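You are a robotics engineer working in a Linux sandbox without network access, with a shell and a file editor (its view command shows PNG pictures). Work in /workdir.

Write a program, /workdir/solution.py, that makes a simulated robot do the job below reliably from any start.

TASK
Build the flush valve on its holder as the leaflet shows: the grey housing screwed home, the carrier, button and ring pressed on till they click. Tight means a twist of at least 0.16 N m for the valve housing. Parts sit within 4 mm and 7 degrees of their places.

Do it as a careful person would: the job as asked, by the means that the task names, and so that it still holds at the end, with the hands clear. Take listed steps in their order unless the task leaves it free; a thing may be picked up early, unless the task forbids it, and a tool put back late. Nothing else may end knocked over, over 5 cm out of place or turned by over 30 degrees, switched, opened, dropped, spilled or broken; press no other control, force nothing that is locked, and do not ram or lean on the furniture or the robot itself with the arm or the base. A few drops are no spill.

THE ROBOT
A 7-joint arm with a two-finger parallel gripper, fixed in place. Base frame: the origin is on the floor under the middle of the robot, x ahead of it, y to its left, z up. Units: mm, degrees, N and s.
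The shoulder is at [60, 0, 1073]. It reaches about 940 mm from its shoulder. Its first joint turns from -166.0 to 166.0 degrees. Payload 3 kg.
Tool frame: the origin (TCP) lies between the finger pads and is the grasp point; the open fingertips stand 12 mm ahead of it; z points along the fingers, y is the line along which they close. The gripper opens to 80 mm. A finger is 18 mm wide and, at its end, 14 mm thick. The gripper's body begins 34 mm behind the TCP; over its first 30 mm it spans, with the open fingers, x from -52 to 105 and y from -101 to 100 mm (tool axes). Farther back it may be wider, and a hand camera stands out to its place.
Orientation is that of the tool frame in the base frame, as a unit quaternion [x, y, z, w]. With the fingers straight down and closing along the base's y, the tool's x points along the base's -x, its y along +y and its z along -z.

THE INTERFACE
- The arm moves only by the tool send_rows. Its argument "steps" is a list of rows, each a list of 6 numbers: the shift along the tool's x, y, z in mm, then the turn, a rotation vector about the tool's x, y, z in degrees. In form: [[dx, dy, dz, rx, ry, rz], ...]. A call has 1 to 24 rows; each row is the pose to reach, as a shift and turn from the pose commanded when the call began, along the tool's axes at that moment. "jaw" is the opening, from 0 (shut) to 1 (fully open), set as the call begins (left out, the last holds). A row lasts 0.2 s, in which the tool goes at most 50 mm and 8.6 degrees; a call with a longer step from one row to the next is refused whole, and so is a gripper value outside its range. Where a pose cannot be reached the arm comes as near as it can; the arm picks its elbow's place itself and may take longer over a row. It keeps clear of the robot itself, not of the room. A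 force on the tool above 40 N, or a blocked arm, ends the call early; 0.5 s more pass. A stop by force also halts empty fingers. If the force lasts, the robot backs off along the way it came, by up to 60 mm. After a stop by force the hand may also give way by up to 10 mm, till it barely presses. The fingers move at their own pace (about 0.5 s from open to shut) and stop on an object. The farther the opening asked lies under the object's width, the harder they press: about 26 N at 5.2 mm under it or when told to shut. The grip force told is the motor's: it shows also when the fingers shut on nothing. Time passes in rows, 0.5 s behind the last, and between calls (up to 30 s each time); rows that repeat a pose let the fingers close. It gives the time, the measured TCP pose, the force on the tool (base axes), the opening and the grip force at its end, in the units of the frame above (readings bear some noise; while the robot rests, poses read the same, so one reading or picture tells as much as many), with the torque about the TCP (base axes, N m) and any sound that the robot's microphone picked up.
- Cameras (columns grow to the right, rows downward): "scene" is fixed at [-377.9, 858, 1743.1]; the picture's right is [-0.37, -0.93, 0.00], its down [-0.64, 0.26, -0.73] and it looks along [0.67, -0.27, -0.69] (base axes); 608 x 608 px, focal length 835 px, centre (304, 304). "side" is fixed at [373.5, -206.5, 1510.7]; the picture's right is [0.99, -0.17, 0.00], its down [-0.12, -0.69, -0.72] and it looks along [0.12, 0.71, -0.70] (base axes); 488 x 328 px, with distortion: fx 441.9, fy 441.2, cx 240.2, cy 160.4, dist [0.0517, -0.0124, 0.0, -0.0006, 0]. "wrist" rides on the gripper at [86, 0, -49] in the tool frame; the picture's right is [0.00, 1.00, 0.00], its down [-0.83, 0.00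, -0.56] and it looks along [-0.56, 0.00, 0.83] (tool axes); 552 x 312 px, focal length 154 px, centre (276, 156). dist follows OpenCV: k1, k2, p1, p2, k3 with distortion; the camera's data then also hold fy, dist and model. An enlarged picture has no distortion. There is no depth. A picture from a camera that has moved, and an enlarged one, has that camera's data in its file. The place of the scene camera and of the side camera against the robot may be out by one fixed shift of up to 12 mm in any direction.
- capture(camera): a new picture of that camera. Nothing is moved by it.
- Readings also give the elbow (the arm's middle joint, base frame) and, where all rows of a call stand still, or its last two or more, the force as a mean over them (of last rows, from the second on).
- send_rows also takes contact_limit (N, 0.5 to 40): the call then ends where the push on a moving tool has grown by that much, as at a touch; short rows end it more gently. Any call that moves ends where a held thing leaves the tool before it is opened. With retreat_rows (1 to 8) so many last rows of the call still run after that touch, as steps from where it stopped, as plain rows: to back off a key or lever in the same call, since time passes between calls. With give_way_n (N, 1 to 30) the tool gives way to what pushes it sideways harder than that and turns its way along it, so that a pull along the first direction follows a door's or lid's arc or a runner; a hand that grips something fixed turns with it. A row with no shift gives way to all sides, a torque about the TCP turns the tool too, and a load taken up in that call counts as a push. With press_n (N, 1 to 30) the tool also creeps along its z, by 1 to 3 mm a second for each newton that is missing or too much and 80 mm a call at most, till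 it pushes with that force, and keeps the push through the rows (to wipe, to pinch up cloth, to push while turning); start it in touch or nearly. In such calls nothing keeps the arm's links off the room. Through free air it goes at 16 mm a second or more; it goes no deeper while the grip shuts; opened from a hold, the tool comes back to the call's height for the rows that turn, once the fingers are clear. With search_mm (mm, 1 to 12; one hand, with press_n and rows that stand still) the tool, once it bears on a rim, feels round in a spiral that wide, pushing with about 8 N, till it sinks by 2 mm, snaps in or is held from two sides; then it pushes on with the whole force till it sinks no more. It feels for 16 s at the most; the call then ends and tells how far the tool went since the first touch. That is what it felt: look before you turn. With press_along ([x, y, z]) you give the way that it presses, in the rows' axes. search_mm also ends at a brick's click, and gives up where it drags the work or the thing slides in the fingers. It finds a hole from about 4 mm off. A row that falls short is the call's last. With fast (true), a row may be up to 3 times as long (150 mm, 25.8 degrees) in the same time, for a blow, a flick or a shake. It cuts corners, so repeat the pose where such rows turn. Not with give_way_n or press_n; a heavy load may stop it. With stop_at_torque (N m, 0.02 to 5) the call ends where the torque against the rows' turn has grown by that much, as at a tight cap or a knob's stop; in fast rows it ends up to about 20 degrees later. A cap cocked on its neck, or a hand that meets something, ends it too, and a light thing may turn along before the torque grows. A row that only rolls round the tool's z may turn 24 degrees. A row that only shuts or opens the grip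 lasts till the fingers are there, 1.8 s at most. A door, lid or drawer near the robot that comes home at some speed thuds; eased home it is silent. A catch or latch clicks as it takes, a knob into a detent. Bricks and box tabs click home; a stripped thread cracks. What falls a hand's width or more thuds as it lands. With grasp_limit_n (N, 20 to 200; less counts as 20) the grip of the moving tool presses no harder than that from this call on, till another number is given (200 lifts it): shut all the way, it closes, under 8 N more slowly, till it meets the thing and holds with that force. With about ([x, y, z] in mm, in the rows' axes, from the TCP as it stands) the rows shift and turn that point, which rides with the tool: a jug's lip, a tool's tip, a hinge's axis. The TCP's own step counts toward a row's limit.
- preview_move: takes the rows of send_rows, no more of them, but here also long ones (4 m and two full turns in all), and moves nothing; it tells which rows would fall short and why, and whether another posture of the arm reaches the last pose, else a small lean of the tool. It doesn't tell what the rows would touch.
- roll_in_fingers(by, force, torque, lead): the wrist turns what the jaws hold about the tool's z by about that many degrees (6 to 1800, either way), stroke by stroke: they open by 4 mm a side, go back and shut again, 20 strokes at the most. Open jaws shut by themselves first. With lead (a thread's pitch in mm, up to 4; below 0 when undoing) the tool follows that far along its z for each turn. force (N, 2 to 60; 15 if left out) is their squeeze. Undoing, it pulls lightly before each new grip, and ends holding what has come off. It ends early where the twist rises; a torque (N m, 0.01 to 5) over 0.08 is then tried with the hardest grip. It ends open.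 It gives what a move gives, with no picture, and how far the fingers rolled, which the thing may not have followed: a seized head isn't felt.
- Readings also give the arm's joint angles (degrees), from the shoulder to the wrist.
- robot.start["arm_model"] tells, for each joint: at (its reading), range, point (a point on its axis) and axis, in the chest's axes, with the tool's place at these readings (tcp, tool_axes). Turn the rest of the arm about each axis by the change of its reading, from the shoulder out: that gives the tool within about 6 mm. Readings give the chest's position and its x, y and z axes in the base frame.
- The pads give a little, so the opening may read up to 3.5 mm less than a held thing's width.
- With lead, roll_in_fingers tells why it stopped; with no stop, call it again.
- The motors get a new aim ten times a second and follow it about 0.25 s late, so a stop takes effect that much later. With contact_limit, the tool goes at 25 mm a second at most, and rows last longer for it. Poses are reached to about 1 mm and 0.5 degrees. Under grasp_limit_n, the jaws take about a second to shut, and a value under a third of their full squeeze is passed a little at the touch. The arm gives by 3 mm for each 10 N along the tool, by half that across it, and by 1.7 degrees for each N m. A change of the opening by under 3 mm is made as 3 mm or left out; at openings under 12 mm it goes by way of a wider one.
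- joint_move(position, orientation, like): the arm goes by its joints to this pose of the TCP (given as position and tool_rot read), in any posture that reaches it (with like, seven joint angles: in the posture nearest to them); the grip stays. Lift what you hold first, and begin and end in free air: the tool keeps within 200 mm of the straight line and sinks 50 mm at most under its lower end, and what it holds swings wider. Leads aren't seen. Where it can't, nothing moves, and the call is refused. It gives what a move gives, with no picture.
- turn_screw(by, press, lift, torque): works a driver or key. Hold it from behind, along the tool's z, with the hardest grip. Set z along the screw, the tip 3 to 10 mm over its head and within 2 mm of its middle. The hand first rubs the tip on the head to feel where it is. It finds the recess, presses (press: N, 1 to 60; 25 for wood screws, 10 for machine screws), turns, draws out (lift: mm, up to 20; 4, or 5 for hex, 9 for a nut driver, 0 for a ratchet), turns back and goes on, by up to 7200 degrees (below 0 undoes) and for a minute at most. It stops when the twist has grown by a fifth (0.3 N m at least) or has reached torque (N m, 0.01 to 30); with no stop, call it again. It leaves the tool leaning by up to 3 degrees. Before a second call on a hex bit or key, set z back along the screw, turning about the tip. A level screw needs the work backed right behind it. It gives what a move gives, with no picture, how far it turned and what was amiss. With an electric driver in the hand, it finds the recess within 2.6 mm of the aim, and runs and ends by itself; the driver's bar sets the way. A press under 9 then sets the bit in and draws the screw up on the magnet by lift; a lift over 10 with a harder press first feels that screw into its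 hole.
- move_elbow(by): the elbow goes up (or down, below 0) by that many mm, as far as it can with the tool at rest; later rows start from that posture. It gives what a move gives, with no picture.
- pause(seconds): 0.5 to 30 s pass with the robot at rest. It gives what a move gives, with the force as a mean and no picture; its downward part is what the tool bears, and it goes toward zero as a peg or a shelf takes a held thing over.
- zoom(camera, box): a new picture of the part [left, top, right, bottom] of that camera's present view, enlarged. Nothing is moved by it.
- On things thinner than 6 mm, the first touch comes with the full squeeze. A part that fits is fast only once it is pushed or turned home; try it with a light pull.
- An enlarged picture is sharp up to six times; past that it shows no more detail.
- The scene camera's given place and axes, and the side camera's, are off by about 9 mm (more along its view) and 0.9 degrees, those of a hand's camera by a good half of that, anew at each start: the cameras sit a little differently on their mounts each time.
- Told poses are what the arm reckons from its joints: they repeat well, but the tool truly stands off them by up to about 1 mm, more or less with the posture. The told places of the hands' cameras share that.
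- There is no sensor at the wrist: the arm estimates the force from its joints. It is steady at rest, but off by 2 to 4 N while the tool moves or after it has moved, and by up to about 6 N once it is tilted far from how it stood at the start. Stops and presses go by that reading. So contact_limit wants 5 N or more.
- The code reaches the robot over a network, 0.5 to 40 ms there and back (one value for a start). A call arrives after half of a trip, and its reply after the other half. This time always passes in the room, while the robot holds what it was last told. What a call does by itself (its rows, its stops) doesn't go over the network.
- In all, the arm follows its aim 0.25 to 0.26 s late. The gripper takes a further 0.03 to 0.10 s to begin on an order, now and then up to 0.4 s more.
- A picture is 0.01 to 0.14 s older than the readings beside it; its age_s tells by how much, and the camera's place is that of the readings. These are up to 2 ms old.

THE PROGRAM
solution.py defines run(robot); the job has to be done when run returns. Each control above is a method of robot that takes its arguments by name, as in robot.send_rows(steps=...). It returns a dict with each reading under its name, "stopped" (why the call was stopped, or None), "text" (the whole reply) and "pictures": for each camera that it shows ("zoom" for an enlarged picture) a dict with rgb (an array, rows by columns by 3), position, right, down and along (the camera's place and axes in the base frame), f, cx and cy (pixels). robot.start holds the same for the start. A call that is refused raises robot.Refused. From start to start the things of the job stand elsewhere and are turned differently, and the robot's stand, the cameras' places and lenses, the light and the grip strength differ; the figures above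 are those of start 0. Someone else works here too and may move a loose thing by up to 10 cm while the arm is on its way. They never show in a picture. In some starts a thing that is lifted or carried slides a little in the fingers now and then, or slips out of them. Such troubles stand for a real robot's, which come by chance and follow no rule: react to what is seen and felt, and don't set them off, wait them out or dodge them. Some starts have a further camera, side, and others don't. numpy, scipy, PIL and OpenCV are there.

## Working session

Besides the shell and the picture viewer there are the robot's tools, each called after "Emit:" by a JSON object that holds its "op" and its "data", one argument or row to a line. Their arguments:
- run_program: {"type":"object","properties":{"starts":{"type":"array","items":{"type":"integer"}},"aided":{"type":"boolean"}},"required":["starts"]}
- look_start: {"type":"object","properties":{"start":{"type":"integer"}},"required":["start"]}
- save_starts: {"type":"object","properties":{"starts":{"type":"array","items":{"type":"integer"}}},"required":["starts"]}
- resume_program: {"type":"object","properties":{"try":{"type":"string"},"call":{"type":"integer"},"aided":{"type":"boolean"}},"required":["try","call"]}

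Start 0 reads:
t: 0.0
position: [191.7, 349.4, 1053.8]
tool_rot: [0.0, 1.0, 0.0, 0.0]
force: [0.0, 0.0, 0.0]
wrist_torque: [0.0, 0.0, 0.0]
width: 80.0
finger_force: 0.0
joint angles: [69.4, -30.0, -0.1, 151.0, -0.1, 59.0, 69.4]
elbow: [30.1, -81.1, 1387.8]
chest position: [-0.1, -0.2, 1073.1]
chest axes: [[1.0, 0.0, 0.0], [0.0, 1.0, 0.0], [0.0, 0.0, 1.0]]
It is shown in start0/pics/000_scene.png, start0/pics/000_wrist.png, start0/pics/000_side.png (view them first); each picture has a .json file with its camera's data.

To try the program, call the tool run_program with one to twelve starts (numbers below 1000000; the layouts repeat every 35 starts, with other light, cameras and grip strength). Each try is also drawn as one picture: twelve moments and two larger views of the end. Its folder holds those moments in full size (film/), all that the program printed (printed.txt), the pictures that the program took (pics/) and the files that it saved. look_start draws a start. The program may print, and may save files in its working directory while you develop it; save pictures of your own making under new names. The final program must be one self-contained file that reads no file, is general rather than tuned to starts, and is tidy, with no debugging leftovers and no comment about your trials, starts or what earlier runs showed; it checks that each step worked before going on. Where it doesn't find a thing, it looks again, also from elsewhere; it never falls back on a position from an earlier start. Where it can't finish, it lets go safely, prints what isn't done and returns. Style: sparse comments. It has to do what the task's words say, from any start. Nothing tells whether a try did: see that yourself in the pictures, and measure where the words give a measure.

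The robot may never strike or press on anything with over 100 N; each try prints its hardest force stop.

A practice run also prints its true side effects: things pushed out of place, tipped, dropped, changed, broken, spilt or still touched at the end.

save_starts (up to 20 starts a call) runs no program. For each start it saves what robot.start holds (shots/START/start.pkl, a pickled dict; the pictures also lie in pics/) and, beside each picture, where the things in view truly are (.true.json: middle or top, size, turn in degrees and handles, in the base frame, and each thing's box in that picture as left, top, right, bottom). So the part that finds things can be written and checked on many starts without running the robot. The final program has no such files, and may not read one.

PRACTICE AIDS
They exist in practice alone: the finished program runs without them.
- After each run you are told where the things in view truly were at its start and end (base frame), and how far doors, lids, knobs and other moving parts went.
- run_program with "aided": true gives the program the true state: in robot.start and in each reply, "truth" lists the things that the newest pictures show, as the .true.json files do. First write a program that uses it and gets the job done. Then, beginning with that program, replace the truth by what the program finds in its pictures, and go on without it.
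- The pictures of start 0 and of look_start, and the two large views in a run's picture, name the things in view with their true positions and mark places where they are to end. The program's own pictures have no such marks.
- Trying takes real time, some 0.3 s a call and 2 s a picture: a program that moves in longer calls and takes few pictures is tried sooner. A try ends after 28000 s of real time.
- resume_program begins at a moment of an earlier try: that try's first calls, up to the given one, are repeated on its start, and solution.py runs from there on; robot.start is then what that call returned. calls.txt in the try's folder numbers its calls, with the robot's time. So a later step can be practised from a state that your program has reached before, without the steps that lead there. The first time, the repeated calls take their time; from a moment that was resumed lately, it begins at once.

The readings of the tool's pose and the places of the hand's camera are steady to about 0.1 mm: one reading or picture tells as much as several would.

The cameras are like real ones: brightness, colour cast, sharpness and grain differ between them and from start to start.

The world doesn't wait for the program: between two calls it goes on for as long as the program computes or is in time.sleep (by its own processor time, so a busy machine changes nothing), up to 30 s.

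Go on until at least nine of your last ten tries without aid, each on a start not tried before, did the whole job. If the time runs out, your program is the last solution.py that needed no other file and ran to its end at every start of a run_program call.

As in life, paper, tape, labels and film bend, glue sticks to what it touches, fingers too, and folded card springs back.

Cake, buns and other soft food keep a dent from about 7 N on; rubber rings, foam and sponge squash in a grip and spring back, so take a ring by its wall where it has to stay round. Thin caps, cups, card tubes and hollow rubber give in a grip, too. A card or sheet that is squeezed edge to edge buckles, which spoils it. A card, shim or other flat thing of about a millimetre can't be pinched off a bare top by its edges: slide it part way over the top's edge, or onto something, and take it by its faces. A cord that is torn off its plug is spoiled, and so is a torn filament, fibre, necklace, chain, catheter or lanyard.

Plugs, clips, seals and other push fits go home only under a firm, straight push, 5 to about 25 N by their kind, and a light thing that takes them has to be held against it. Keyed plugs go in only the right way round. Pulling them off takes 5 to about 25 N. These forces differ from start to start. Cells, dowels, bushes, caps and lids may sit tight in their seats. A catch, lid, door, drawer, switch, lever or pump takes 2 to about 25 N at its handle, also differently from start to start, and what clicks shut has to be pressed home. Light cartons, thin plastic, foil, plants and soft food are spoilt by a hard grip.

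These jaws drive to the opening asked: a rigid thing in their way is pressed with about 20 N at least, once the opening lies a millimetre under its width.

```bash
cd /workdir; ls -laR . | head -50; cat start0/pics/*.json; nproc; python3 -c "import cv2, scipy, numpy; print(cv2.__version__, scipy.__version__, numpy.__version__)"
```

```text
.:
total 16
drwxr-xr-x  4 agent agent 4096 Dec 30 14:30 .
drwxr-xr-x 22 root  root  4096 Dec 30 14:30 ..
drwxr-xr-x  2 agent agent 4096 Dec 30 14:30 pics
drwxr-xr-x  3 agent agent 4096 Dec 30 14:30 start0

./pics:
total 8
drwxr-xr-x 2 agent agent 4096 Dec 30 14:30 .
drwxr-xr-x 4 agent agent 4096 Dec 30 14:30 ..

./start0:
total 12
drwxr-xr-x 3 agent agent 4096 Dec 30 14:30 .
drwxr-xr-x 4 agent agent 4096 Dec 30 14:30 ..
drwxr-xr-x 2 agent agent 4096 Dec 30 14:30 pics

./start0/pics:
total 1096
drwxr-xr-x 2 agent agent   4096 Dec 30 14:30 .
drwxr-xr-x 3 agent agent   4096 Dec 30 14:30 ..
-rw-r--r-- 1 agent agent    198 Jan  1  1970 000_scene.json
-rw-r--r-- 1 agent agent 564270 Jan  1  1970 000_scene.png
-rw-r--r-- 1 agent agent    273 Jan  1  1970 000_side.json
-rw-r--r-- 1 agent agent 272151 Jan  1  1970 000_side.png
-rw-r--r-- 1 agent agent    193 Jan  1  1970 000_wrist.json
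-rw-r--r-- 1 agent agent 261101 Jan  1  1970 000_wrist.png
{"position": [-377.9, 858.0, 1743.1], "right": [-0.3717, -0.9283, 0.0], "down": [-0.6391, 0.2559, -0.7253], "along": [0.6733, -0.2696, -0.6884], "f": 835.2, "cx": 304.0, "cy": 304.0, "age_s": 0.082}{"position": [373.5, -206.5, 1510.7], "right": [0.9855, -0.1699, 0.0], "down": [-0.1185, -0.6871, -0.7169], "along": [0.1218, 0.7064, -0.6972], "f": 441.9, "cx": 240.2, "cy": 160.4, "fy": 441.2, "dist": [0.0517, -0.0124, 0.0, -0.0006, 0], "model": "radial", "age_s": 0.089}{"position": [105.6, 349.3, 1103.0], "right": [0.0001, 1.0, 0.0018], "down": [0.8263, -0.0011, 0.5634], "along": [0.5634, 0.0014, -0.8263], "f": 154.1, "cx": 276.0, "cy": 156.0, "age_s": 0.071}2
4.12.0 1.16.1 2.3.5
```

View /workdir/start0/pics/000_scene.png

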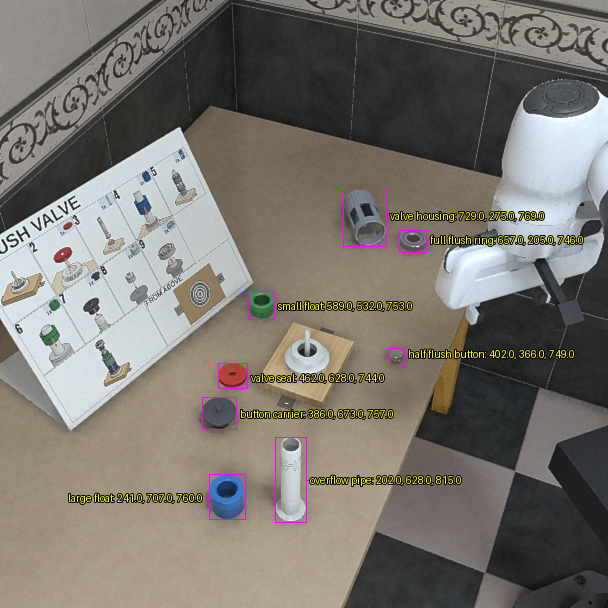

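View /workdir/start0/pics/000_wrist.png

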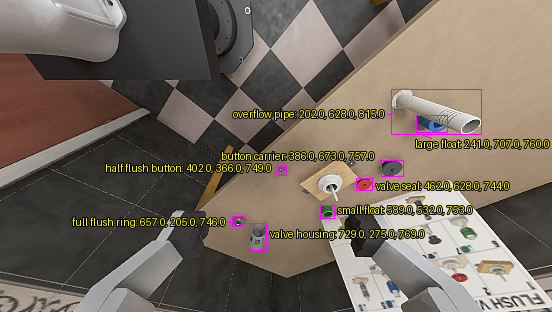

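View /workdir/start0/pics/000_side.png

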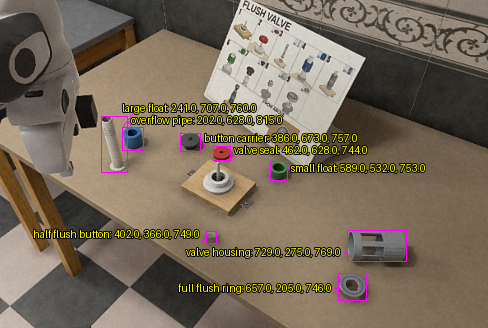

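Emit:
{"op": "save_starts", "data": {
  "starts": [0,1,2,3,4,5,6,7,8,9,10,11,12,13,14,15,16,17,18,19]
}}

```text
shots/0: start.pkl, pics/000_scene.true.json, pics/000_wrist.true.json, pics/000_side.true.json
shots/1: start.pkl, pics/000_scene.true.json, pics/000_wrist.true.json, pics/000_side.true.json
shots/2: start.pkl, pics/000_scene.true.json, pics/000_wrist.true.json, pics/000_side.true.json
shots/3: start.pkl, pics/000_scene.true.json, pics/000_wrist.true.json, pics/000_side.true.json
shots/4: start.pkl, pics/000_scene.true.json, pics/000_wrist.true.json, pics/000_side.true.json
shots/5: start.pkl, pics/000_scene.true.json, pics/000_wrist.true.json, pics/000_side.true.json
shots/6: start.pkl, pics/000_scene.true.json, pics/000_wrist.true.json, pics/000_side.true.json
shots/7: start.pkl, pics/000_scene.true.json, pics/000_wrist.true.json, pics/000_side.true.json
shots/8: start.pkl, pics/000_scene.true.json, pics/000_wrist.true.json, pics/000_side.true.json
shots/9: start.pkl, pics/000_scene.true.json, pics/000_wrist.true.json, pics/000_side.true.json
shots/10: start.pkl, pics/000_scene.true.json, pics/000_wrist.true.json, pics/000_side.true.json
shots/11: start.pkl, pics/000_scene.true.json, pics/000_wrist.true.json, pics/000_side.true.json
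shots/12: start.pkl, pics/000_scene.true.json, pics/000_wrist.true.json, pics/000_side.true.json
shots/13: start.pkl, pics/000_scene.true.json, pics/000_wrist.true.json, pics/000_side.true.json
shots/14: start.pkl, pics/000_scene.true.json, pics/000_wrist.true.json, pics/000_side.true.json
shots/15: start.pkl, pics/000_scene.true.json, pics/000_wrist.true.json, pics/000_side.true.json
shots/16: start.pkl, pics/000_scene.true.json, pics/000_wrist.true.json, pics/000_side.true.json
shots/17: start.pkl, pics/000_scene.true.json, pics/000_wrist.true.json, pics/000_side.true.json
shots/18: start.pkl, pics/000_scene.true.json, pics/000_wrist.true.json, pics/000_side.true.json
shots/19: start.pkl, pics/000_scene.true.json, pics/000_wrist.true.json, pics/000_side.true.json
```

```bash
cd /workdir; cat > solution.py <<'EOF'
import numpy as np
def run(robot):
    s = robot.start
    for k,v in s.items():
        if k!='pictures': print(k, v)
    for cam,box in [('scene',[0,120,270,440]),('scene',[0,200,130,330]),('scene',[90,130,220,280]),('scene',[0,290,130,420]),('scene',[110,230,250,370]),('side',[195,0,375,170]),('scene',[255,310,365,420]),('side',[170,140,270,240]),('side',[325,215,425,315]),('scene',[330,170,440,280]),('scene',[195,420,315,540]),('scene',[185,350,285,450]),('scene',[365,325,425,385]),('scene',[230,275,290,335])]:
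        r = robot.zoom(camera=cam, box=box)
        print(r['text'])
        print({k:(v if k!='rgb' else v.shape) for k,v in r['pictures']['zoom'].items()})
EOF
```

```text
(no output)
```

Emit:
{"op": "run_program", "data": {
  "starts": [0],
  "aided": true
}}

```text
start 0: the program ran to its end; ended at 1 s after 14 calls; force stops 0; side effects: none; picture: runs/002_start0/film.png
truly, at the start (base frame, mm): valve seal middle [462.0, 628.0, 744.0], turned 140.0 degrees; overflow pipe middle [202.0, 628.0, 815.0], turned 20.0 degrees; large float middle [241.0, 707.0, 760.0], turned -53.0 degrees; small float middle [589.0, 532.0, 753.0], turned 47.0 degrees; valve housing middle [729.0, 275.0, 769.0], turned 79.0 degrees; button carrier middle [386.0, 673.0, 757.0], turned -96.0 degrees; half flush button middle [402.0, 366.0, 749.0], turned -144.0 degrees; full flush ring middle [657.0, 205.0, 746.0], turned 154.0 degrees
truly, at the end (base frame, mm): valve seal middle [462.0, 628.0, 744.0], turned 140.0 degrees; overflow pipe middle [202.0, 628.0, 815.0], turned 20.0 degrees; large float middle [241.0, 707.0, 760.0], turned -53.0 degrees; small float middle [589.0, 532.0, 753.0], turned 47.0 degrees; valve housing middle [729.0, 275.0, 769.0], turned 79.0 degrees; button carrier middle [386.0, 673.0, 757.0], turned -96.0 degrees; half flush button middle [402.0, 366.0, 749.0], turned -144.0 degrees; full flush ring middle [657.0, 205.0, 746.0], turned 154.0 degrees
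.4, 'cx': 157.7, 'cy': 308.8, 'age_s': 0.079, 'rgb': (327, 488, 3)}
5.53 times; it has an f, cx and cy of its own
{'position': array([-377.9,  858. , 1743.1]), 'right': array([-0.3717, -0.9283,  0.    ]), 'down': array([-0.6391,  0.2559, -0.7253]), 'along': array([ 0.6733, -0.2696, -0.6884]), 'f': 4616.6, 'cx': 270.8, 'cy': -33.2, 'age_s': 0.069, 'rgb': (608, 608, 3)}
3.27 times; it has an f, cx and cy of its own
{'position': array([ 373.5, -206.5, 1510.7]), 'right': array([ 0.9855, -0.1699,  0.    ]), 'down': array([-0.1185, -0.6871, -0.7169]), 'along': array([ 0.1218,  0.7064, -0.6972]), 'f': 1446.6, 'cx': 310.0, 'cy': 66.8, 'age_s': 0.093, 'rgb': (327, 488, 3)}
3.29 times; it has an f, cx and cy of its own
{'position': array([ 373.5, -206.5, 1510.7]), 'right': array([ 0.9855, -0.1699,  0.    ]), 'down': array([-0.1185, -0.6871, -0.7169]), 'along': array([ 0.1218,  0.7064, -0.6972]), 'f': 1454.9, 'cx': -196.4, 'cy': -178.5, 'age_s': 0.099, 'rgb': (327, 488, 3)}
5.53 times; it has an f, cx and cy of its own
{'position': array([-377.9,  858. , 1743.1]), 'right': array([-0.3717, -0.9283,  0.    ]), 'down': array([-0.6391,  0.2559, -0.7253]), 'along': array([ 0.6733, -0.2696, -0.6884]), 'f': 4616.6, 'cx': -143.7, 'cy': 740.7, 'age_s': 0.089, 'rgb': (608, 608, 3)}
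5.07 times; it has an f, cx and cy of its own
{'position': array([-377.9,  858. , 1743.1]), 'right': array([-0.3717, -0.9283,  0.    ]), 'down': array([-0.6391,  0.2559, -0.7253]), 'along': array([ 0.6733, -0.2696, -0.6884]), 'f': 4231.8, 'cx': 552.3, 'cy': -587.7, 'age_s': 0.072, 'rgb': (608, 608, 3)}
6.08 times; it has an f, cx and cy of its own
{'position': array([-377.9,  858. , 1743.1]), 'right': array([-0.3717, -0.9283,  0.    ]), 'down': array([-0.6391,  0.2559, -0.7253]), 'along': array([ 0.6733, -0.2696, -0.6884]), 'f': 5078.2, 'cx': 723.5, 'cy': -279.7, 'age_s': 0.089, 'rgb': (608, 608, 3)}
10.13 times; it has an f, cx and cy of its own
{'position': array([-377.9,  858. , 1743.1]), 'right': array([-0.3717, -0.9283,  0.    ]), 'down': array([-0.6391,  0.2559, -0.7253]), 'along': array([ 0.6733, -0.2696, -0.6884]), 'f': 8463.7, 'cx': -618.1, 'cy': -212.8, 'age_s': 0.096, 'rgb': (608, 608, 3)}
10.13 times; it has an f, cx and cy of its own
{'position': array([-377.9,  858. , 1743.1]), 'right': array([-0.3717, -0.9283,  0.    ]), 'down': array([-0.6391,  0.2559, -0.7253]), 'along': array([ 0.6733, -0.2696, -0.6884]), 'f': 8463.7, 'cx': 749.9, 'cy': 293.9, 'age_s': 0.069, 'rgb': (608, 608, 3)}
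```

```bash
cd /workdir; ls runs/002_start0 runs/002_start0/pics; head -c 6000 runs/002_start0/printed.txt; cat shots/0/pics/000_scene.true.json
```

```text
runs/002_start0:
calls.txt
film
film.png
pics
printed.txt
solution.py

runs/002_start0/pics:
000_scene.json
000_scene.png
000_side.json
000_side.png
000_wrist.json
000_wrist.png
001_zoom.json
001_zoom.png
002_zoom.json
002_zoom.png
003_zoom.json
003_zoom.png
004_zoom.json
004_zoom.png
005_zoom.json
005_zoom.png
006_zoom.json
006_zoom.png
007_zoom.json
007_zoom.png
008_zoom.json
008_zoom.png
009_zoom.json
009_zoom.png
010_zoom.json
010_zoom.png
011_zoom.json
011_zoom.png
012_zoom.json
012_zoom.png
013_zoom.json
013_zoom.png
014_zoom.json
014_zoom.png
stopped None
text t: 0.0
position: [191.7, 349.4, 1053.8]
tool_rot: [0.0, 1.0, 0.0, 0.0]
force: [0.0, 0.0, 0.0]
wrist_torque: [0.0, 0.0, 0.0]
width: 80.0
finger_force: 0.0
joint angles: [69.4, -30.0, -0.1, 151.0, -0.1, 59.0, 69.4]
elbow: [30.1, -81.1, 1387.8]
chest position: [-0.1, -0.2, 1073.1]
chest axes: [[1.0, 0.0, 0.0], [0.0, 1.0, 0.0], [0.0, 0.0, 1.0]]
t 0.0
position [191.7, 349.4, 1053.8]
tool_rot [0.0, 1.0, 0.0, 0.0]
force [0.0, 0.0, 0.0]
wrist_torque [0.0, 0.0, 0.0]
width 80.0
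finger_force 0.0
joint angles [69.4, -30.0, -0.1, 151.0, -0.1, 59.0, 69.4]
elbow [30.1, -81.1, 1387.8]
chest position [-0.1, -0.2, 1073.1]
chest axes [[1.0, 0.0, 0.0], [0.0, 1.0, 0.0], [0.0, 0.0, 1.0]]
truth [{'name': 'valve seal', 'centre': [462.0, 628.0, 744.0], 'size': [44.0, 44.0, 8.0], 'yaw': 140.0, 'tilt': 0, 'foot_top_z': [740.0, 748.0]}, {'name': 'overflow pipe', 'centre': [202.0, 628.0, 815.0], 'size': [41.0, 41.0, 150.0], 'yaw': 20.0, 'tilt': 0, 'foot_top_z': [740.0, 890.0]}, {'name': 'large float', 'centre': [241.0, 707.0, 760.0], 'size': [45.0, 45.0, 40.0], 'yaw': -53.0, 'tilt': 0, 'foot_top_z': [740.0, 780.0]}, {'name': 'small float', 'centre': [589.0, 532.0, 753.0], 'size': [41.0, 41.0, 26.0], 'yaw': 47.0, 'tilt': 0, 'foot_top_z': [740.0, 766.0]}, {'name': 'valve housing', 'centre': [729.0, 275.0, 769.0], 'size': [58.0, 58.0, 100.0], 'yaw': 79.0, 'tilt': 90, 'foot_top_z': [740.0, 798.0]}, {'name': 'button carrier', 'centre': [386.0, 673.0, 757.0], 'size': [52.0, 52.0, 34.0], 'yaw': -96.0, 'tilt': 0, 'foot_top_z': [740.0, 774.0]}, {'name': 'half flush button', 'centre': [402.0, 366.0, 749.0], 'size': [23.0, 23.0, 17.0], 'yaw': -144.0, 'tilt': 0, 'foot_top_z': [740.0, 757.0]}, {'name': 'full flush ring', 'centre': [657.0, 205.0, 746.0], 'size': [48.0, 48.0, 13.0], 'yaw': 154.0, 'tilt': 0, 'foot_top_z': [740.0, 753.0]}]
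arm_model {'at': [69.44, -29.98, -0.08, 150.98, -0.08, 59.02, 69.42], 'range': [[-164.0, 164.0], [-99.0, 99.0], [-164.0, 164.0], [6.0, 174.0], [-164.0, 164.0], [-33.0, 179.0], [-209.0, 119.0]], 'point': [[60.0, 0.0, 0.0], [60.0, 0.0, 0.0], [4.5, -147.9, 273.7], [29.7, -81.0, 314.9], [160.6, 266.9, 187.9], [160.6, 266.9, 187.9], [191.6, 349.2, 80.9]], 'axis': [[0.0, 0.0, 1.0], [-0.9363, 0.3512, 0.0], [-0.1755, -0.4679, 0.8662], [-0.9359, 0.3524, 0.0007], [0.3017, 0.8024, -0.515], [-0.9361, 0.3517, -0.0006], [0.0004, -0.0004, -1.0]], 'slides': [False, False, False, False, False, False, False], 'tcp': [191.7, 349.2, -19.1], 'tool_axes': [[-1.0, 0.0002, -0.0004], [0.0002, 1.0, -0.0004], [0.0004, -0.0004, -1.0]]}
1.90 times; it has an f, cx and cy of its own
{'position': array([-377.9,  858. , 1743.1]), 'right': array([-0.3717, -0.9283,  0.    ]), 'down': array([-0.6391,  0.2559, -0.7253]), 'along': array([ 0.6733, -0.2696, -0.6884]), 'f': 1586.9, 'cx': 577.6, 'cy': 349.6, 'age_s': 0.089, 'rgb': (608, 608, 3)}
4.68 times; it has an f, cx and cy of its own
{'position': array([-377.9,  858. , 1743.1]), 'right': array([-0.3717, -0.9283,  0.    ]), 'down': array([-0.6391,  0.2559, -0.7253]), 'along': array([ 0.6733, -0.2696, -0.6884]), 'f': 3906.3, 'cx': 1421.8, 'cy': 486.4, 'age_s': 0.072, 'rgb': (608, 608, 3)}
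4.05 times; it has an f, cx and cy of its own
{'position': array([-377.9,  858. , 1743.1]), 'right': array([-0.3717, -0.9283,  0.    ]), 'down': array([-0.6391,  0.2559, -0.7253]), 'along': array([ 0.6733, -0.2696, -0.6884]), 'f': 3385.5, 'cx': 907.9, 'cy': 705.3, 'age_s': 0.089, 'rgb': (608, 608, 3)}
4.68 times; it has an f, cx and cy of its own
{'position': array([-377.9,  858. , 1743.1]), 'right': array([-0.3717, -0.9283,  0.    ]), 'down': array([-0.6391,  0.2559, -0.7253]), 'along': array([ 0.6733, -0.2696, -0.6884]), 'f': 3906.3, 'cx': 1421.8, 'cy': 65.5, 'age_s': 0.072, 'rgb': (608, 608, 3)}
4.34 times; it has an f, cx and cy of its own
{'position': array([-377.9,  858. , 1743.1]), 'right': array([-0.3717, -0.9283,  0.    ]), 'down': array([-0.6391,  0.2559, -0.7253]), 'along': array([ 0.6733, -0.2696, -0.6884]), 'f': 3627.3, 'cx': 842.5, 'cy': 321.4, 'age_s': 0.079, 'rgb': (608, 608, 3)}
1.94 times; it has an f, cx and cy of its own
{'position': array([ 373.5, -206.5, 1510.7]), 'right': array([ 0.9855, -0.1699,  0.    ]), 'down': array([-0.1185, -0.6871, -0.7169]), 'along': array([ 0.1218,  0.7064, -0.6972]), 'f': 855.4, 'cx': 157.7, 'cy': 308.8, 'age_s': 0.079, 'rgb': (327, 488, 3)}
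5.53 times; it has an f, cx and cy of its own
{'position': array([-377.9,  858. , 1743.1]), 'right': array([-0.3717, -0.9283,  0.    ]), 'down': array([-0.6391,  0.2559, -0.7253]), 'along': array([ 0.6733, -0.2696, -0.6884]), 'f': 4616.6, 'cx': 270.8, 'cy': -33.2, 'age_s': 0.069, 'rgb': (608, 608, 3)}
3.27 times; it has an f, cx and cy of its own
{'position': array([ 373.5, -206.5, 1510.7]), 'right': array([ 0.9855, -0.1699,  0.    ]), 'down': array([-0.1185, -0.6871, -0.7169]), 'along': array([ 0.1218,  0.7064, -0.6972]), 'f': 1446.6, 'cx': 310.0, 'cy': 66.8, 'age_s': 0.093, 'rgb': (327, 488, 3)}
3.29 times; it has an f, cx and cy of its own
{'position': array([ 373.5, -206.5, 1510.7]), 'right': array([ 0.9855, -0.1699,  0.    ]), 'down': array([-0.1185, -0.6871, -0.7169]), 'along': array([ 0.1218,  0.7064, -0.6972]), 'f': 1454.9, 'cx': -196.4, 'cy': -178.5, 'age_s': 0.099, 'rgb': (327, 488, 3)}
5.53 times; it has an f, cx and cy of its own
{'position': array([-377.9,  858. , 1743.1]), 'right': array([-0.3717, -0.9283,  0.    ]), 'down': array([-0.6391,  0.2559, -0.7253]), 'along': array([ 0.6733, -0.2696, -0.6884]), 'f': 4616.6, 'cx': -143.7, 'cy': 740.7, 'age_s': 0.089, 'rgb': (608, 608, 3)}
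5.07 times; it has an f, cx and cy of its own
{'position': array([-377.9,  858. , 1743.1]), 'right': array([-0.3717, -0.9283,  0.    ]), 'down': array([-0.6391,  0.2559, -0.7253]), 'along': array([ 0.6733, -0.2696, -0.6884]), 'f': 4231.8, 'cx': 552.3, 'cy': -587.7, 'age_s': 0.072, 'rgb': (608, 608, 3)}
6.08 times; it has an f, cx and cy of its own
{'position': array([-377.9,  858. , 1743.1]), 'right': a{"time_s": 0.0, "things": [{"name": "valve seal", "centre": [462.0, 628.0, 744.0], "size": [44.0, 44.0, 8.0], "yaw": 140.0, "tilt": 0, "foot_top_z": [740.0, 748.0], "box": [218, 363, 247, 388]}, {"name": "overflow pipe", "centre": [202.0, 628.0, 815.0], "size": [41.0, 41.0, 150.0], "yaw": 20.0, "tilt": 0, "foot_top_z": [740.0, 890.0], "box": [275, 437, 306, 522]}, {"name": "large float", "centre": [241.0, 707.0, 760.0], "size": [45.0, 45.0, 40.0], "yaw": -53.0, "tilt": 0, "foot_top_z": [740.0, 780.0], "box": [209, 474, 245, 519]}, {"name": "small float", "centre": [589.0, 532.0, 753.0], "size": [41.0, 41.0, 26.0], "yaw": 47.0, "tilt": 0, "foot_top_z": [740.0, 766.0], "box": [249, 291, 274, 319]}, {"name": "valve housing", "centre": [729.0, 275.0, 769.0], "size": [58.0, 58.0, 100.0], "yaw": 79.0, "tilt": 90, "foot_top_z": [740.0, 798.0], "box": [343, 189, 386, 246]}, {"name": "button carrier", "centre": [386.0, 673.0, 757.0], "size": [52.0, 52.0, 34.0], "yaw": -96.0, "tilt": 0, "foot_top_z": [740.0, 774.0], "box": [202, 397, 236, 429]}, {"name": "half flush button", "centre": [402.0, 366.0, 749.0], "size": [23.0, 23.0, 17.0], "yaw": -144.0, "tilt": 0, "foot_top_z": [740.0, 757.0], "box": [389, 348, 404, 365]}, {"name": "full flush ring", "centre": [657.0, 205.0, 746.0], "size": [48.0, 48.0, 13.0], "yaw": 154.0, "tilt": 0, "foot_top_z": [740.0, 753.0], "box": [399, 230, 426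, 252]}]}
```

View /workdir/runs/002_start0/pics/001_zoom.png

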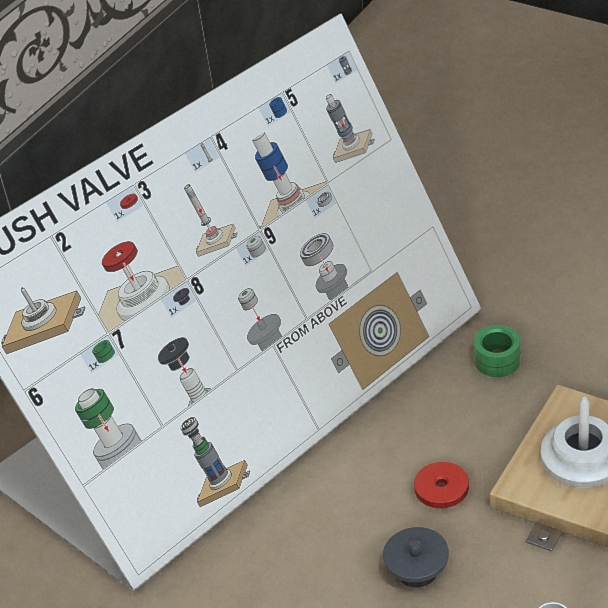

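View /workdir/runs/002_start0/pics/002_zoom.png

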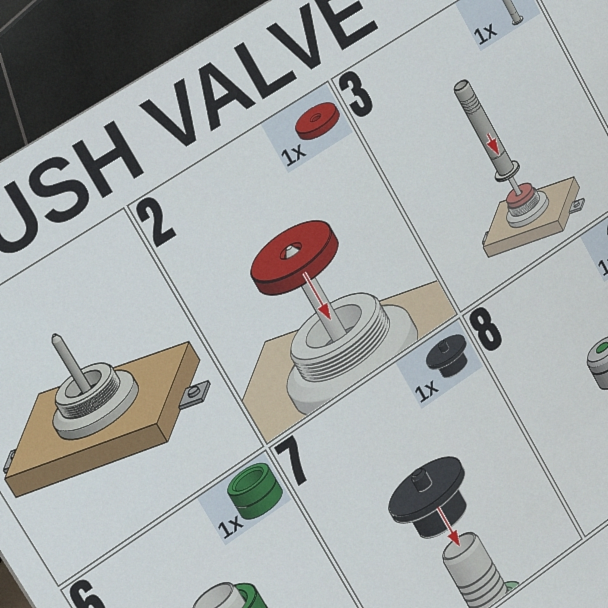

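View /workdir/runs/002_start0/pics/003_zoom.png

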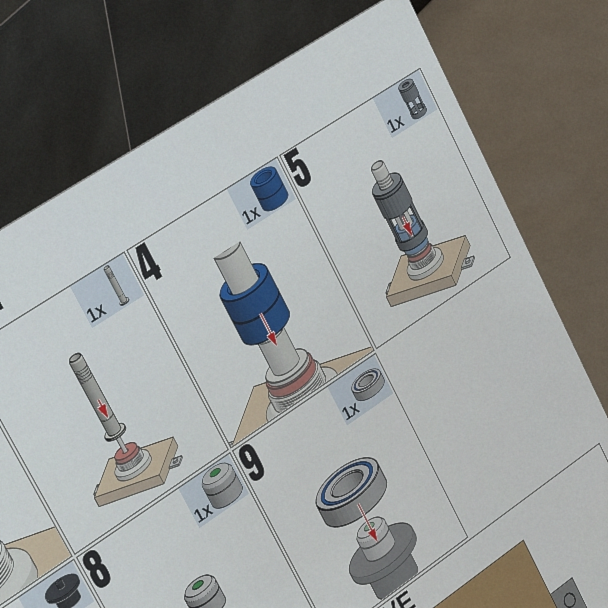

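View /workdir/runs/002_start0/pics/004_zoom.png

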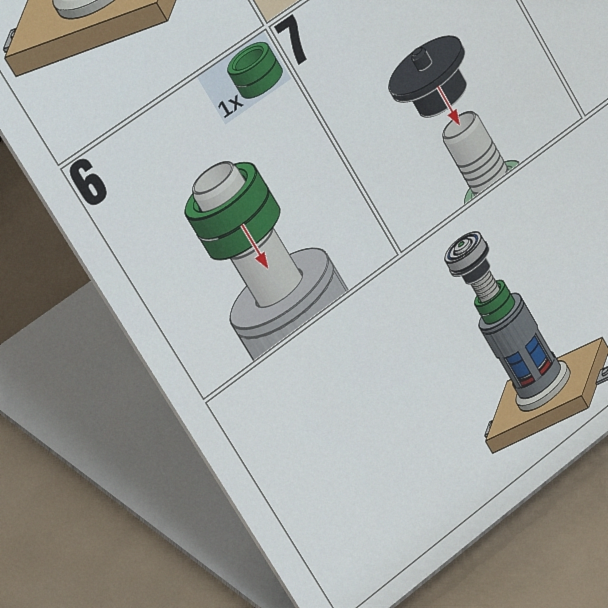

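View /workdir/runs/002_start0/pics/005_zoom.png

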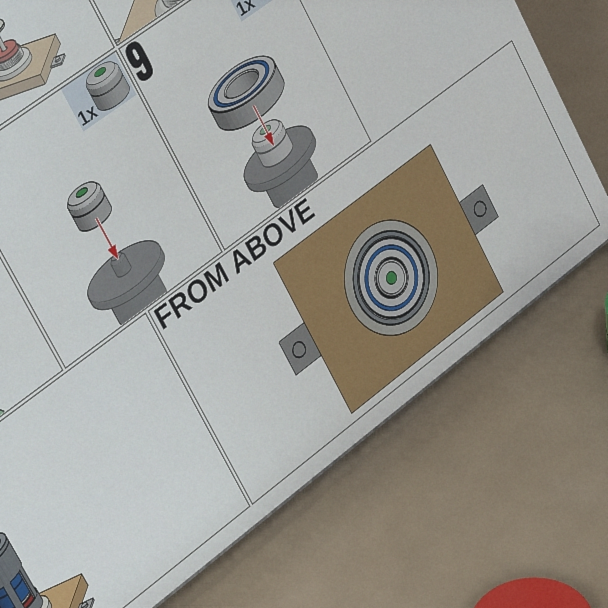

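View /workdir/runs/002_start0/pics/007_zoom.png

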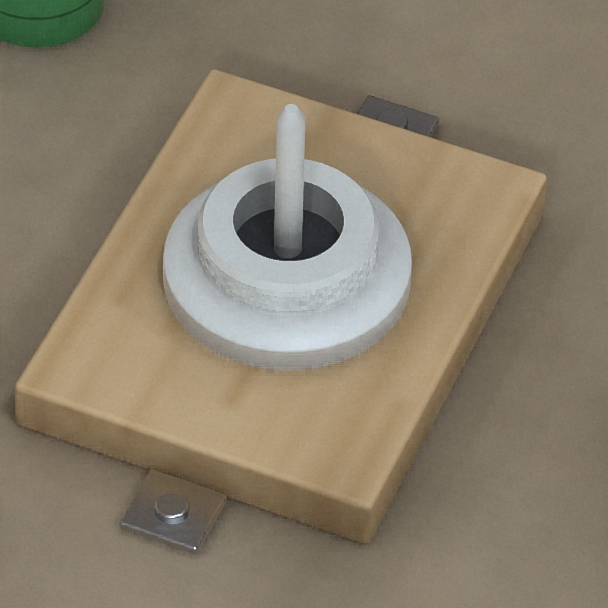

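```bash
cd /workdir; cat > mont.py <<'EOF'
import sys
from PIL import Image
def mont(files, out, cols=3, w=500):
    ims=[Image.open(f).convert('RGB') if isinstance(f,str) else Image.fromarray(f) for f in files]
    ims=[i.resize((w,int(i.height*w/i.width)),Image.LANCZOS) for i in ims]
    h=max(i.height for i in ims); rows=(len(ims)+cols-1)//cols
    M=Image.new('RGB',(cols*w,rows*h))
    for k,i in enumerate(ims): M.paste(i,((k%cols)*w,(k//cols)*h))
    M.save(out)
if __name__=='__main__':
    mont(sys.argv[4:], sys.argv[1], int(sys.argv[2]), int(sys.argv[3]))
EOF
mkdir -p v; P=runs/002_start0/pics; python3 mont.py v/a.png 3 500 $P/009_zoom.png $P/010_zoom.png $P/011_zoom.png $P/012_zoom.png $P/013_zoom.png $P/008_zoom.png
python3 mont.py v/b.png 5 380 $(for i in $(seq 0 19); do echo shots/$i/pics/000_scene.png; done)
python3 - <<'EOF'
import pickle, json
for i in range(20):
    s=pickle.load(open(f'shots/{i}/start.pkl','rb'))
    print(i, s['position'], s['tool_rot'], s['chest position'], list(s['pictures']), [ (p['rgb'].shape[:2], p['f']) for p in s['pictures'].values()])
    T={}
    for c in s['pictures']:
        for t in json.load(open(f'shots/{i}/pics/000_{c}.true.json'))['things']: T[t['name']]=t
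    print('   ', '; '.join(f"{n.split()[-2][:2]}{n.split()[-1][:4]} {[int(x) for x in t['centre']]} {[int(x) for x in t['size']][1:]} t{t['tilt']}" for n,t in T.items()))
EOF
```

```text
0 [191.7, 349.4, 1053.8] [0.0, 1.0, 0.0, 0.0] [-0.1, -0.2, 1073.1] ['scene', 'wrist', 'side'] [((608, 608), 835.2), ((312, 552), 154.1), ((328, 488), 441.9)]
    vaseal [462, 628, 744] [44, 8] t0; ovpipe [202, 628, 815] [41, 150] t0; lafloa [241, 707, 760] [45, 40] t0; smfloa [589, 532, 753] [41, 26] t0; vahous [729, 275, 769] [58, 100] t90; bucarr [386, 673, 757] [52, 34] t0; flbutt [402, 366, 749] [23, 17] t0; flring [657, 205, 746] [48, 13] t0
1 [454.3, 213.4, 1019.6] [0.001, 1.0, 0.0, 0.0] [0.0, -0.1, 1073.0] ['scene', 'wrist', 'side'] [((608, 608), 524.3), ((312, 552), 154.1), ((328, 488), 441.9)]
    vaseal [286, 553, 744] [44, 8] t0; ovpipe [448, 415, 815] [41, 150] t0; lafloa [442, 669, 760] [45, 40] t0; smfloa [695, 437, 753] [41, 26] t0; vahous [548, 602, 769] [58, 100] t90; bucarr [393, 531, 757] [52, 34] t0; flbutt [481, 311, 749] [23, 17] t0; flring [686, 336, 746] [48, 13] t0
2 [-10.1, 388.2, 1054.7] [0.0, 1.0, 0.0, -0.001] [-0.0, -0.0, 1073.0] ['scene', 'wrist', 'side'] [((608, 608), 579.7), ((312, 552), 154.1), ((328, 488), 353.9)]
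    vaseal [99, 617, 744] [44, 8] t0; ovpipe [164, 654, 815] [41, 150] t0; lafloa [241, 667, 760] [45, 40] t0; smfloa [494, 572, 753] [41, 26] t0; vahous [461, 385, 769] [58, 100] t90; bucarr [306, 752, 757] [52, 34] t0; flbutt [564, 340, 749] [23, 17] t0; flring [387, 315, 746] [48, 13] t0
3 [385.8, 155.8, 1014.9] [0.0, 1.0, 0.0, 0.0] [0.1, 0.1, 1072.9] ['scene', 'wrist', 'side'] [((608, 608), 835.2), ((312, 552), 154.1), ((328, 488), 423.2)]
    vaseal [684, 438, 744] [44, 8] t0; ovpipe [479, 593, 815] [41, 150] t0; lafloa [419, 662, 760] [45, 40] t0; smfloa [607, 275, 753] [41, 26] t0; vahous [444, 476, 769] [58, 100] t90; bucarr [491, 699, 757] [52, 34] t0; flbutt [667, 584, 749] [23, 17] t0; flring [706, 336, 746] [48, 13] t0
4 [386.1, 174.3, 1123.1] [0.0, 1.0, -0.001, 0.0] [0.1, 0.0, 1073.4] ['scene', 'wrist', 'side'] [((608, 608), 614.0), ((312, 552), 154.1), ((328, 488), 441.9)]
    vaseal [306, 707, 744] [44, 8] t0; ovpipe [216, 651, 815] [41, 150] t0; lafloa [153, 837, 760] [45, 40] t0; smfloa [440, 588, 753] [41, 26] t0; vahous [410, 267, 769] [58, 100] t90; bucarr [31, 707, 757] [52, 34] t0; flbutt [272, 397, 749] [23, 17] t0; flring [464, 434, 746] [48, 13] t0
5 [365.9, -139.8, 1119.5] [0.0, 1.0, 0.0, 0.0] [0.0, 0.1, 1072.9] ['scene', 'wrist', 'side'] [((608, 608), 644.3), ((312, 552), 154.1), ((328, 488), 388.0)]
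    vaseal [777, 282, 744] [44, 8] t0; ovpipe [805, -119, 815] [41, 150] t0; lafloa [719, 187, 760] [45, 40] t0; smfloa [553, -297, 753] [41, 26] t0; vahous [807, 36, 769] [58, 100] t90; bucarr [626, 276, 757] [52, 34] t0; flbutt [769, -45, 749] [23, 17] t0; flring [622, -145, 746] [48, 13] t0
6 [486.3, 245.0, 1015.8] [0.0, 1.0, 0.0, 0.0] [0.1, 0.0, 1073.0] ['scene', 'wrist', 'side'] [((608, 608), 715.7), ((312, 552), 154.1), ((328, 488), 441.9)]
    vaseal [280, 683, 744] [44, 8] t0; ovpipe [334, 791, 815] [41, 150] t0; lafloa [244, 441, 760] [45, 40] t0; smfloa [635, 419, 753] [41, 26] t0; vahous [511, 401, 769] [58, 100] t90; bucarr [201, 784, 757] [52, 34] t0; flbutt [539, 517, 749] [23, 17] t0; flring [471, 308, 746] [48, 13] t0
7 [392.3, 121.0, 1079.9] [0.0, 1.0, 0.0, 0.001] [-0.1, -0.1, 1073.1] ['scene', 'wrist', 'side'] [((608, 608), 835.2), ((312, 552), 154.1), ((328, 488), 382.3)]
    vaseal [235, 515, 744] [44, 8] t0; ovpipe [472, 622, 815] [41, 150] t0; lafloa [139, 644, 760] [45, 40] t0; smfloa [572, 422, 753] [41, 26] t0; vahous [313, 606, 769] [58, 100] t90; bucarr [202, 414, 757] [52, 34] t0; flbutt [550, 597, 749] [23, 17] t0; flring [820, 455, 746] [48, 13] t0
8 [232.6, 375.0, 1047.8] [0.0, 1.0, -0.001, 0.0] [-0.0, 0.0, 1072.9] ['scene', 'wrist', 'side'] [((608, 608), 652.7), ((312, 552), 154.1), ((328, 488), 311.9)]
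    vaseal [351, 548, 744] [44, 8] t0; ovpipe [672, 234, 815] [41, 150] t0; lafloa [520, 453, 760] [45, 40] t0; smfloa [641, 53, 753] [41, 26] t0; vahous [823, 62, 769] [58, 100] t90; bucarr [433, 143, 757] [52, 34] t0; flbutt [730, 294, 749] [23, 17] t0; flring [528, 82, 746] [48, 13] t0
9 [137.0, 477.0, 1045.3] [0.001, 1.0, 0.001, 0.0] [-0.0, -0.3, 1072.9] ['scene', 'wrist', 'side'] [((608, 608), 661.9), ((312, 552), 154.1), ((328, 488), 367.0)]
    vaseal [114, 672, 744] [44, 8] t0; ovpipe [252, 431, 815] [41, 150] t0; lafloa [335, 623, 760] [45, 40] t0; smfloa [126, 497, 753] [41, 26] t0; vahous [366, 336, 769] [58, 100] t90; bucarr [129, 792, 757] [52, 34] t0; flbutt [435, 536, 749] [23, 17] t0; flring [443, 155, 746] [48, 13] t0
10 [36.2, 508.2, 1026.7] [-0.001, 1.0, 0.0, 0.001] [0.0, -0.0, 1072.9] ['scene', 'wrist', 'side'] [((608, 608), 520.3), ((312, 552), 154.1), ((328, 488), 343.1)]
    vaseal [27, 613, 744] [44, 8] t0; ovpipe [187, 474, 815] [41, 150] t0; lafloa [340, 726, 760] [45, 40] t0; smfloa [284, 326, 753] [41, 26] t0; vahous [462, 328, 769] [58, 100] t90; bucarr [252, 693, 757] [52, 34] t0; flbutt [634, 350, 749] [23, 17] t0; flring [495, 568, 746] [48, 13] t0
11 [467.8, 128.6, 1050.9] [0.0, 1.0, 0.0, 0.0] [0.0, -0.0, 1072.9] ['scene', 'wrist', 'side'] [((608, 608), 652.7), ((312, 552), 154.1), ((328, 488), 441.9)]
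    vaseal [176, 566, 744] [44, 8] t0; ovpipe [250, 460, 815] [41, 150] t0; lafloa [390, 654, 760] [45, 40] t0; smfloa [656, 161, 753] [41, 26] t0; vahous [621, 319, 769] [58, 100] t90; bucarr [524, 557, 757] [52, 34] t0; flbutt [345, 376, 749] [23, 17] t0; flring [645, 474, 746] [48, 13] t0
12 [403.0, -11.2, 1111.0] [-0.001, 1.0, 0.0, 0.0] [0.1, 0.1, 1072.8] ['scene', 'wrist', 'side'] [((608, 608), 549.9), ((312, 552), 154.1), ((328, 488), 416.2)]
    vaseal [421, 655, 744] [44, 8] t0; ovpipe [544, 646, 815] [41, 150] t0; lafloa [447, 397, 760] [45, 40] t0; smfloa [620, 551, 753] [41, 26] t0; vahous [766, 478, 769] [58, 100] t90; bucarr [326, 601, 757] [52, 34] t0; flbutt [511, 310, 749] [23, 17] t0; flring [646, 289, 746] [48, 13] t0
13 [-103.4, 493.4, 1063.5] [0.0, 1.0, 0.0, 0.0] [-0.1, -0.1, 1073.0] ['scene', 'wrist', 'side'] [((608, 608), 562.2), ((312, 552), 154.1), ((328, 488), 390.1)]
    vaseal [149, 587, 744] [44, 8] t0; ovpipe [131, 756, 815] [41, 150] t0; lafloa [230, 680, 760] [45, 40] t0; smfloa [338, 336, 753] [41, 26] t0; vahous [620, 441, 769] [58, 100] t90; bucarr [368, 696, 757] [52, 34] t0; flbutt [467, 636, 749] [23, 17] t0; flring [539, 264, 746] [48, 13] t0
14 [365.5, 93.1, 1075.9] [0.0, 1.0, 0.0, 0.0] [-0.0, 0.1, 1072.9] ['scene', 'wrist', 'side'] [((608, 608), 598.8), ((312, 552), 154.1), ((328, 488), 349.5)]
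    vaseal [232, 558, 744] [44, 8] t0; ovpipe [473, 343, 815] [41, 150] t0; lafloa [273, 474, 760] [45, 40] t0; smfloa [546, 130, 753] [41, 26] t0; vahous [709, 368, 769] [58, 100] t90; bucarr [373, 633, 757] [52, 34] t0; flbutt [573, 297, 749] [23, 17] t0; flring [450, 251, 746] [48, 13] t0
15 [404.4, 364.3, 1033.6] [0.0, 1.0, -0.001, -0.001] [-0.1, 0.0, 1072.9] ['scene', 'wrist', 'side'] [((608, 608), 689.5), ((312, 552), 154.1), ((328, 488), 441.9)]
    vaseal [236, 759, 744] [44, 8] t0; ovpipe [303, 599, 815] [41, 150] t0; lafloa [368, 712, 760] [45, 40] t0; smfloa [591, 283, 753] [41, 26] t0; vahous [688, 473, 769] [58, 100] t90; bucarr [385, 449, 757] [52, 34] t0; flbutt [597, 395, 749] [23, 17] t0; flring [791, 334, 746] [48, 13] t0
16 [70.3, 519.8, 1016.3] [0.0, 1.0, 0.0, 0.0] [-0.1, -0.0, 1073.0] ['scene', 'wrist', 'side'] [((608, 608), 621.6), ((312, 552), 154.1), ((328, 488), 349.7)]
    vaseal [466, 402, 744] [44, 8] t0; ovpipe [370, 707, 815] [41, 150] t0; lafloa [251, 814, 760] [45, 40] t0; smfloa [652, 265, 753] [41, 26] t0; vahous [543, 587, 769] [58, 100] t90; bucarr [253, 606, 757] [52, 34] t0; flbutt [271, 469, 749] [23, 17] t0; flring [349, 335, 746] [48, 13] t0
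17 [210.1, 434.2, 1068.1] [0.001, 1.0, -0.001, -0.001] [0.0, 0.0, 1073.2] ['scene', 'wrist', 'side'] [((608, 608), 623.2), ((312, 552), 154.1), ((328, 488), 441.9)]
    vaseal [355, 252, 744] [44, 8] t0; ovpipe [357, 568, 815] [41, 150] t0; lafloa [156, 585, 760] [45, 40] t0; smfloa [394, 623, 753] [41, 26] t0; vahous [502, 499, 769] [58, 100] t90; bucarr [246, 538, 757] [52, 34] t0; flbutt [536, 324, 749] [23, 17] t0; flring [653, 243, 746] [48, 13] t0
18 [457.4, -167.1, 1027.0] [0.001, 1.0, 0.0, -0.001] [-0.1, -0.0, 1072.8] ['scene', 'wrist', 'side'] [((608, 608), 561.6), ((312, 552), 154.1), ((328, 488), 441.9)]
    vaseal [795, 470, 744] [44, 8] t0; ovpipe [581, 450, 815] [41, 150] t0; lafloa [543, 317, 760] [45, 40] t0; smfloa [562, 172, 753] [41, 26] t0; vahous [736, 27, 769] [58, 100] t90; bucarr [690, 390, 757] [52, 34] t0; flbutt [558, 34, 749] [23, 17] t0; flring [723, -139, 746] [48, 13] t0
19 [3.9, 512.7, 1018.8] [0.002, 1.0, -0.001, -0.001] [-0.0, -0.2, 1073.2] ['scene', 'wrist', 'side'] [((608, 608), 558.0), ((312, 552), 154.1), ((328, 488), 346.1)]
    vaseal [204, 655, 744] [44, 8] t0; ovpipe [-6, 746, 815] [41, 150] t0; lafloa [198, 414, 760] [45, 40] t0; smfloa [367, 261, 753] [41, 26] t0; vahous [480, 175, 769] [58, 100] t90; bucarr [179, 517, 757] [52, 34] t0; flbutt [458, 419, 749] [23, 17] t0; flring [538, 294, 746] [48, 13] t0
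```

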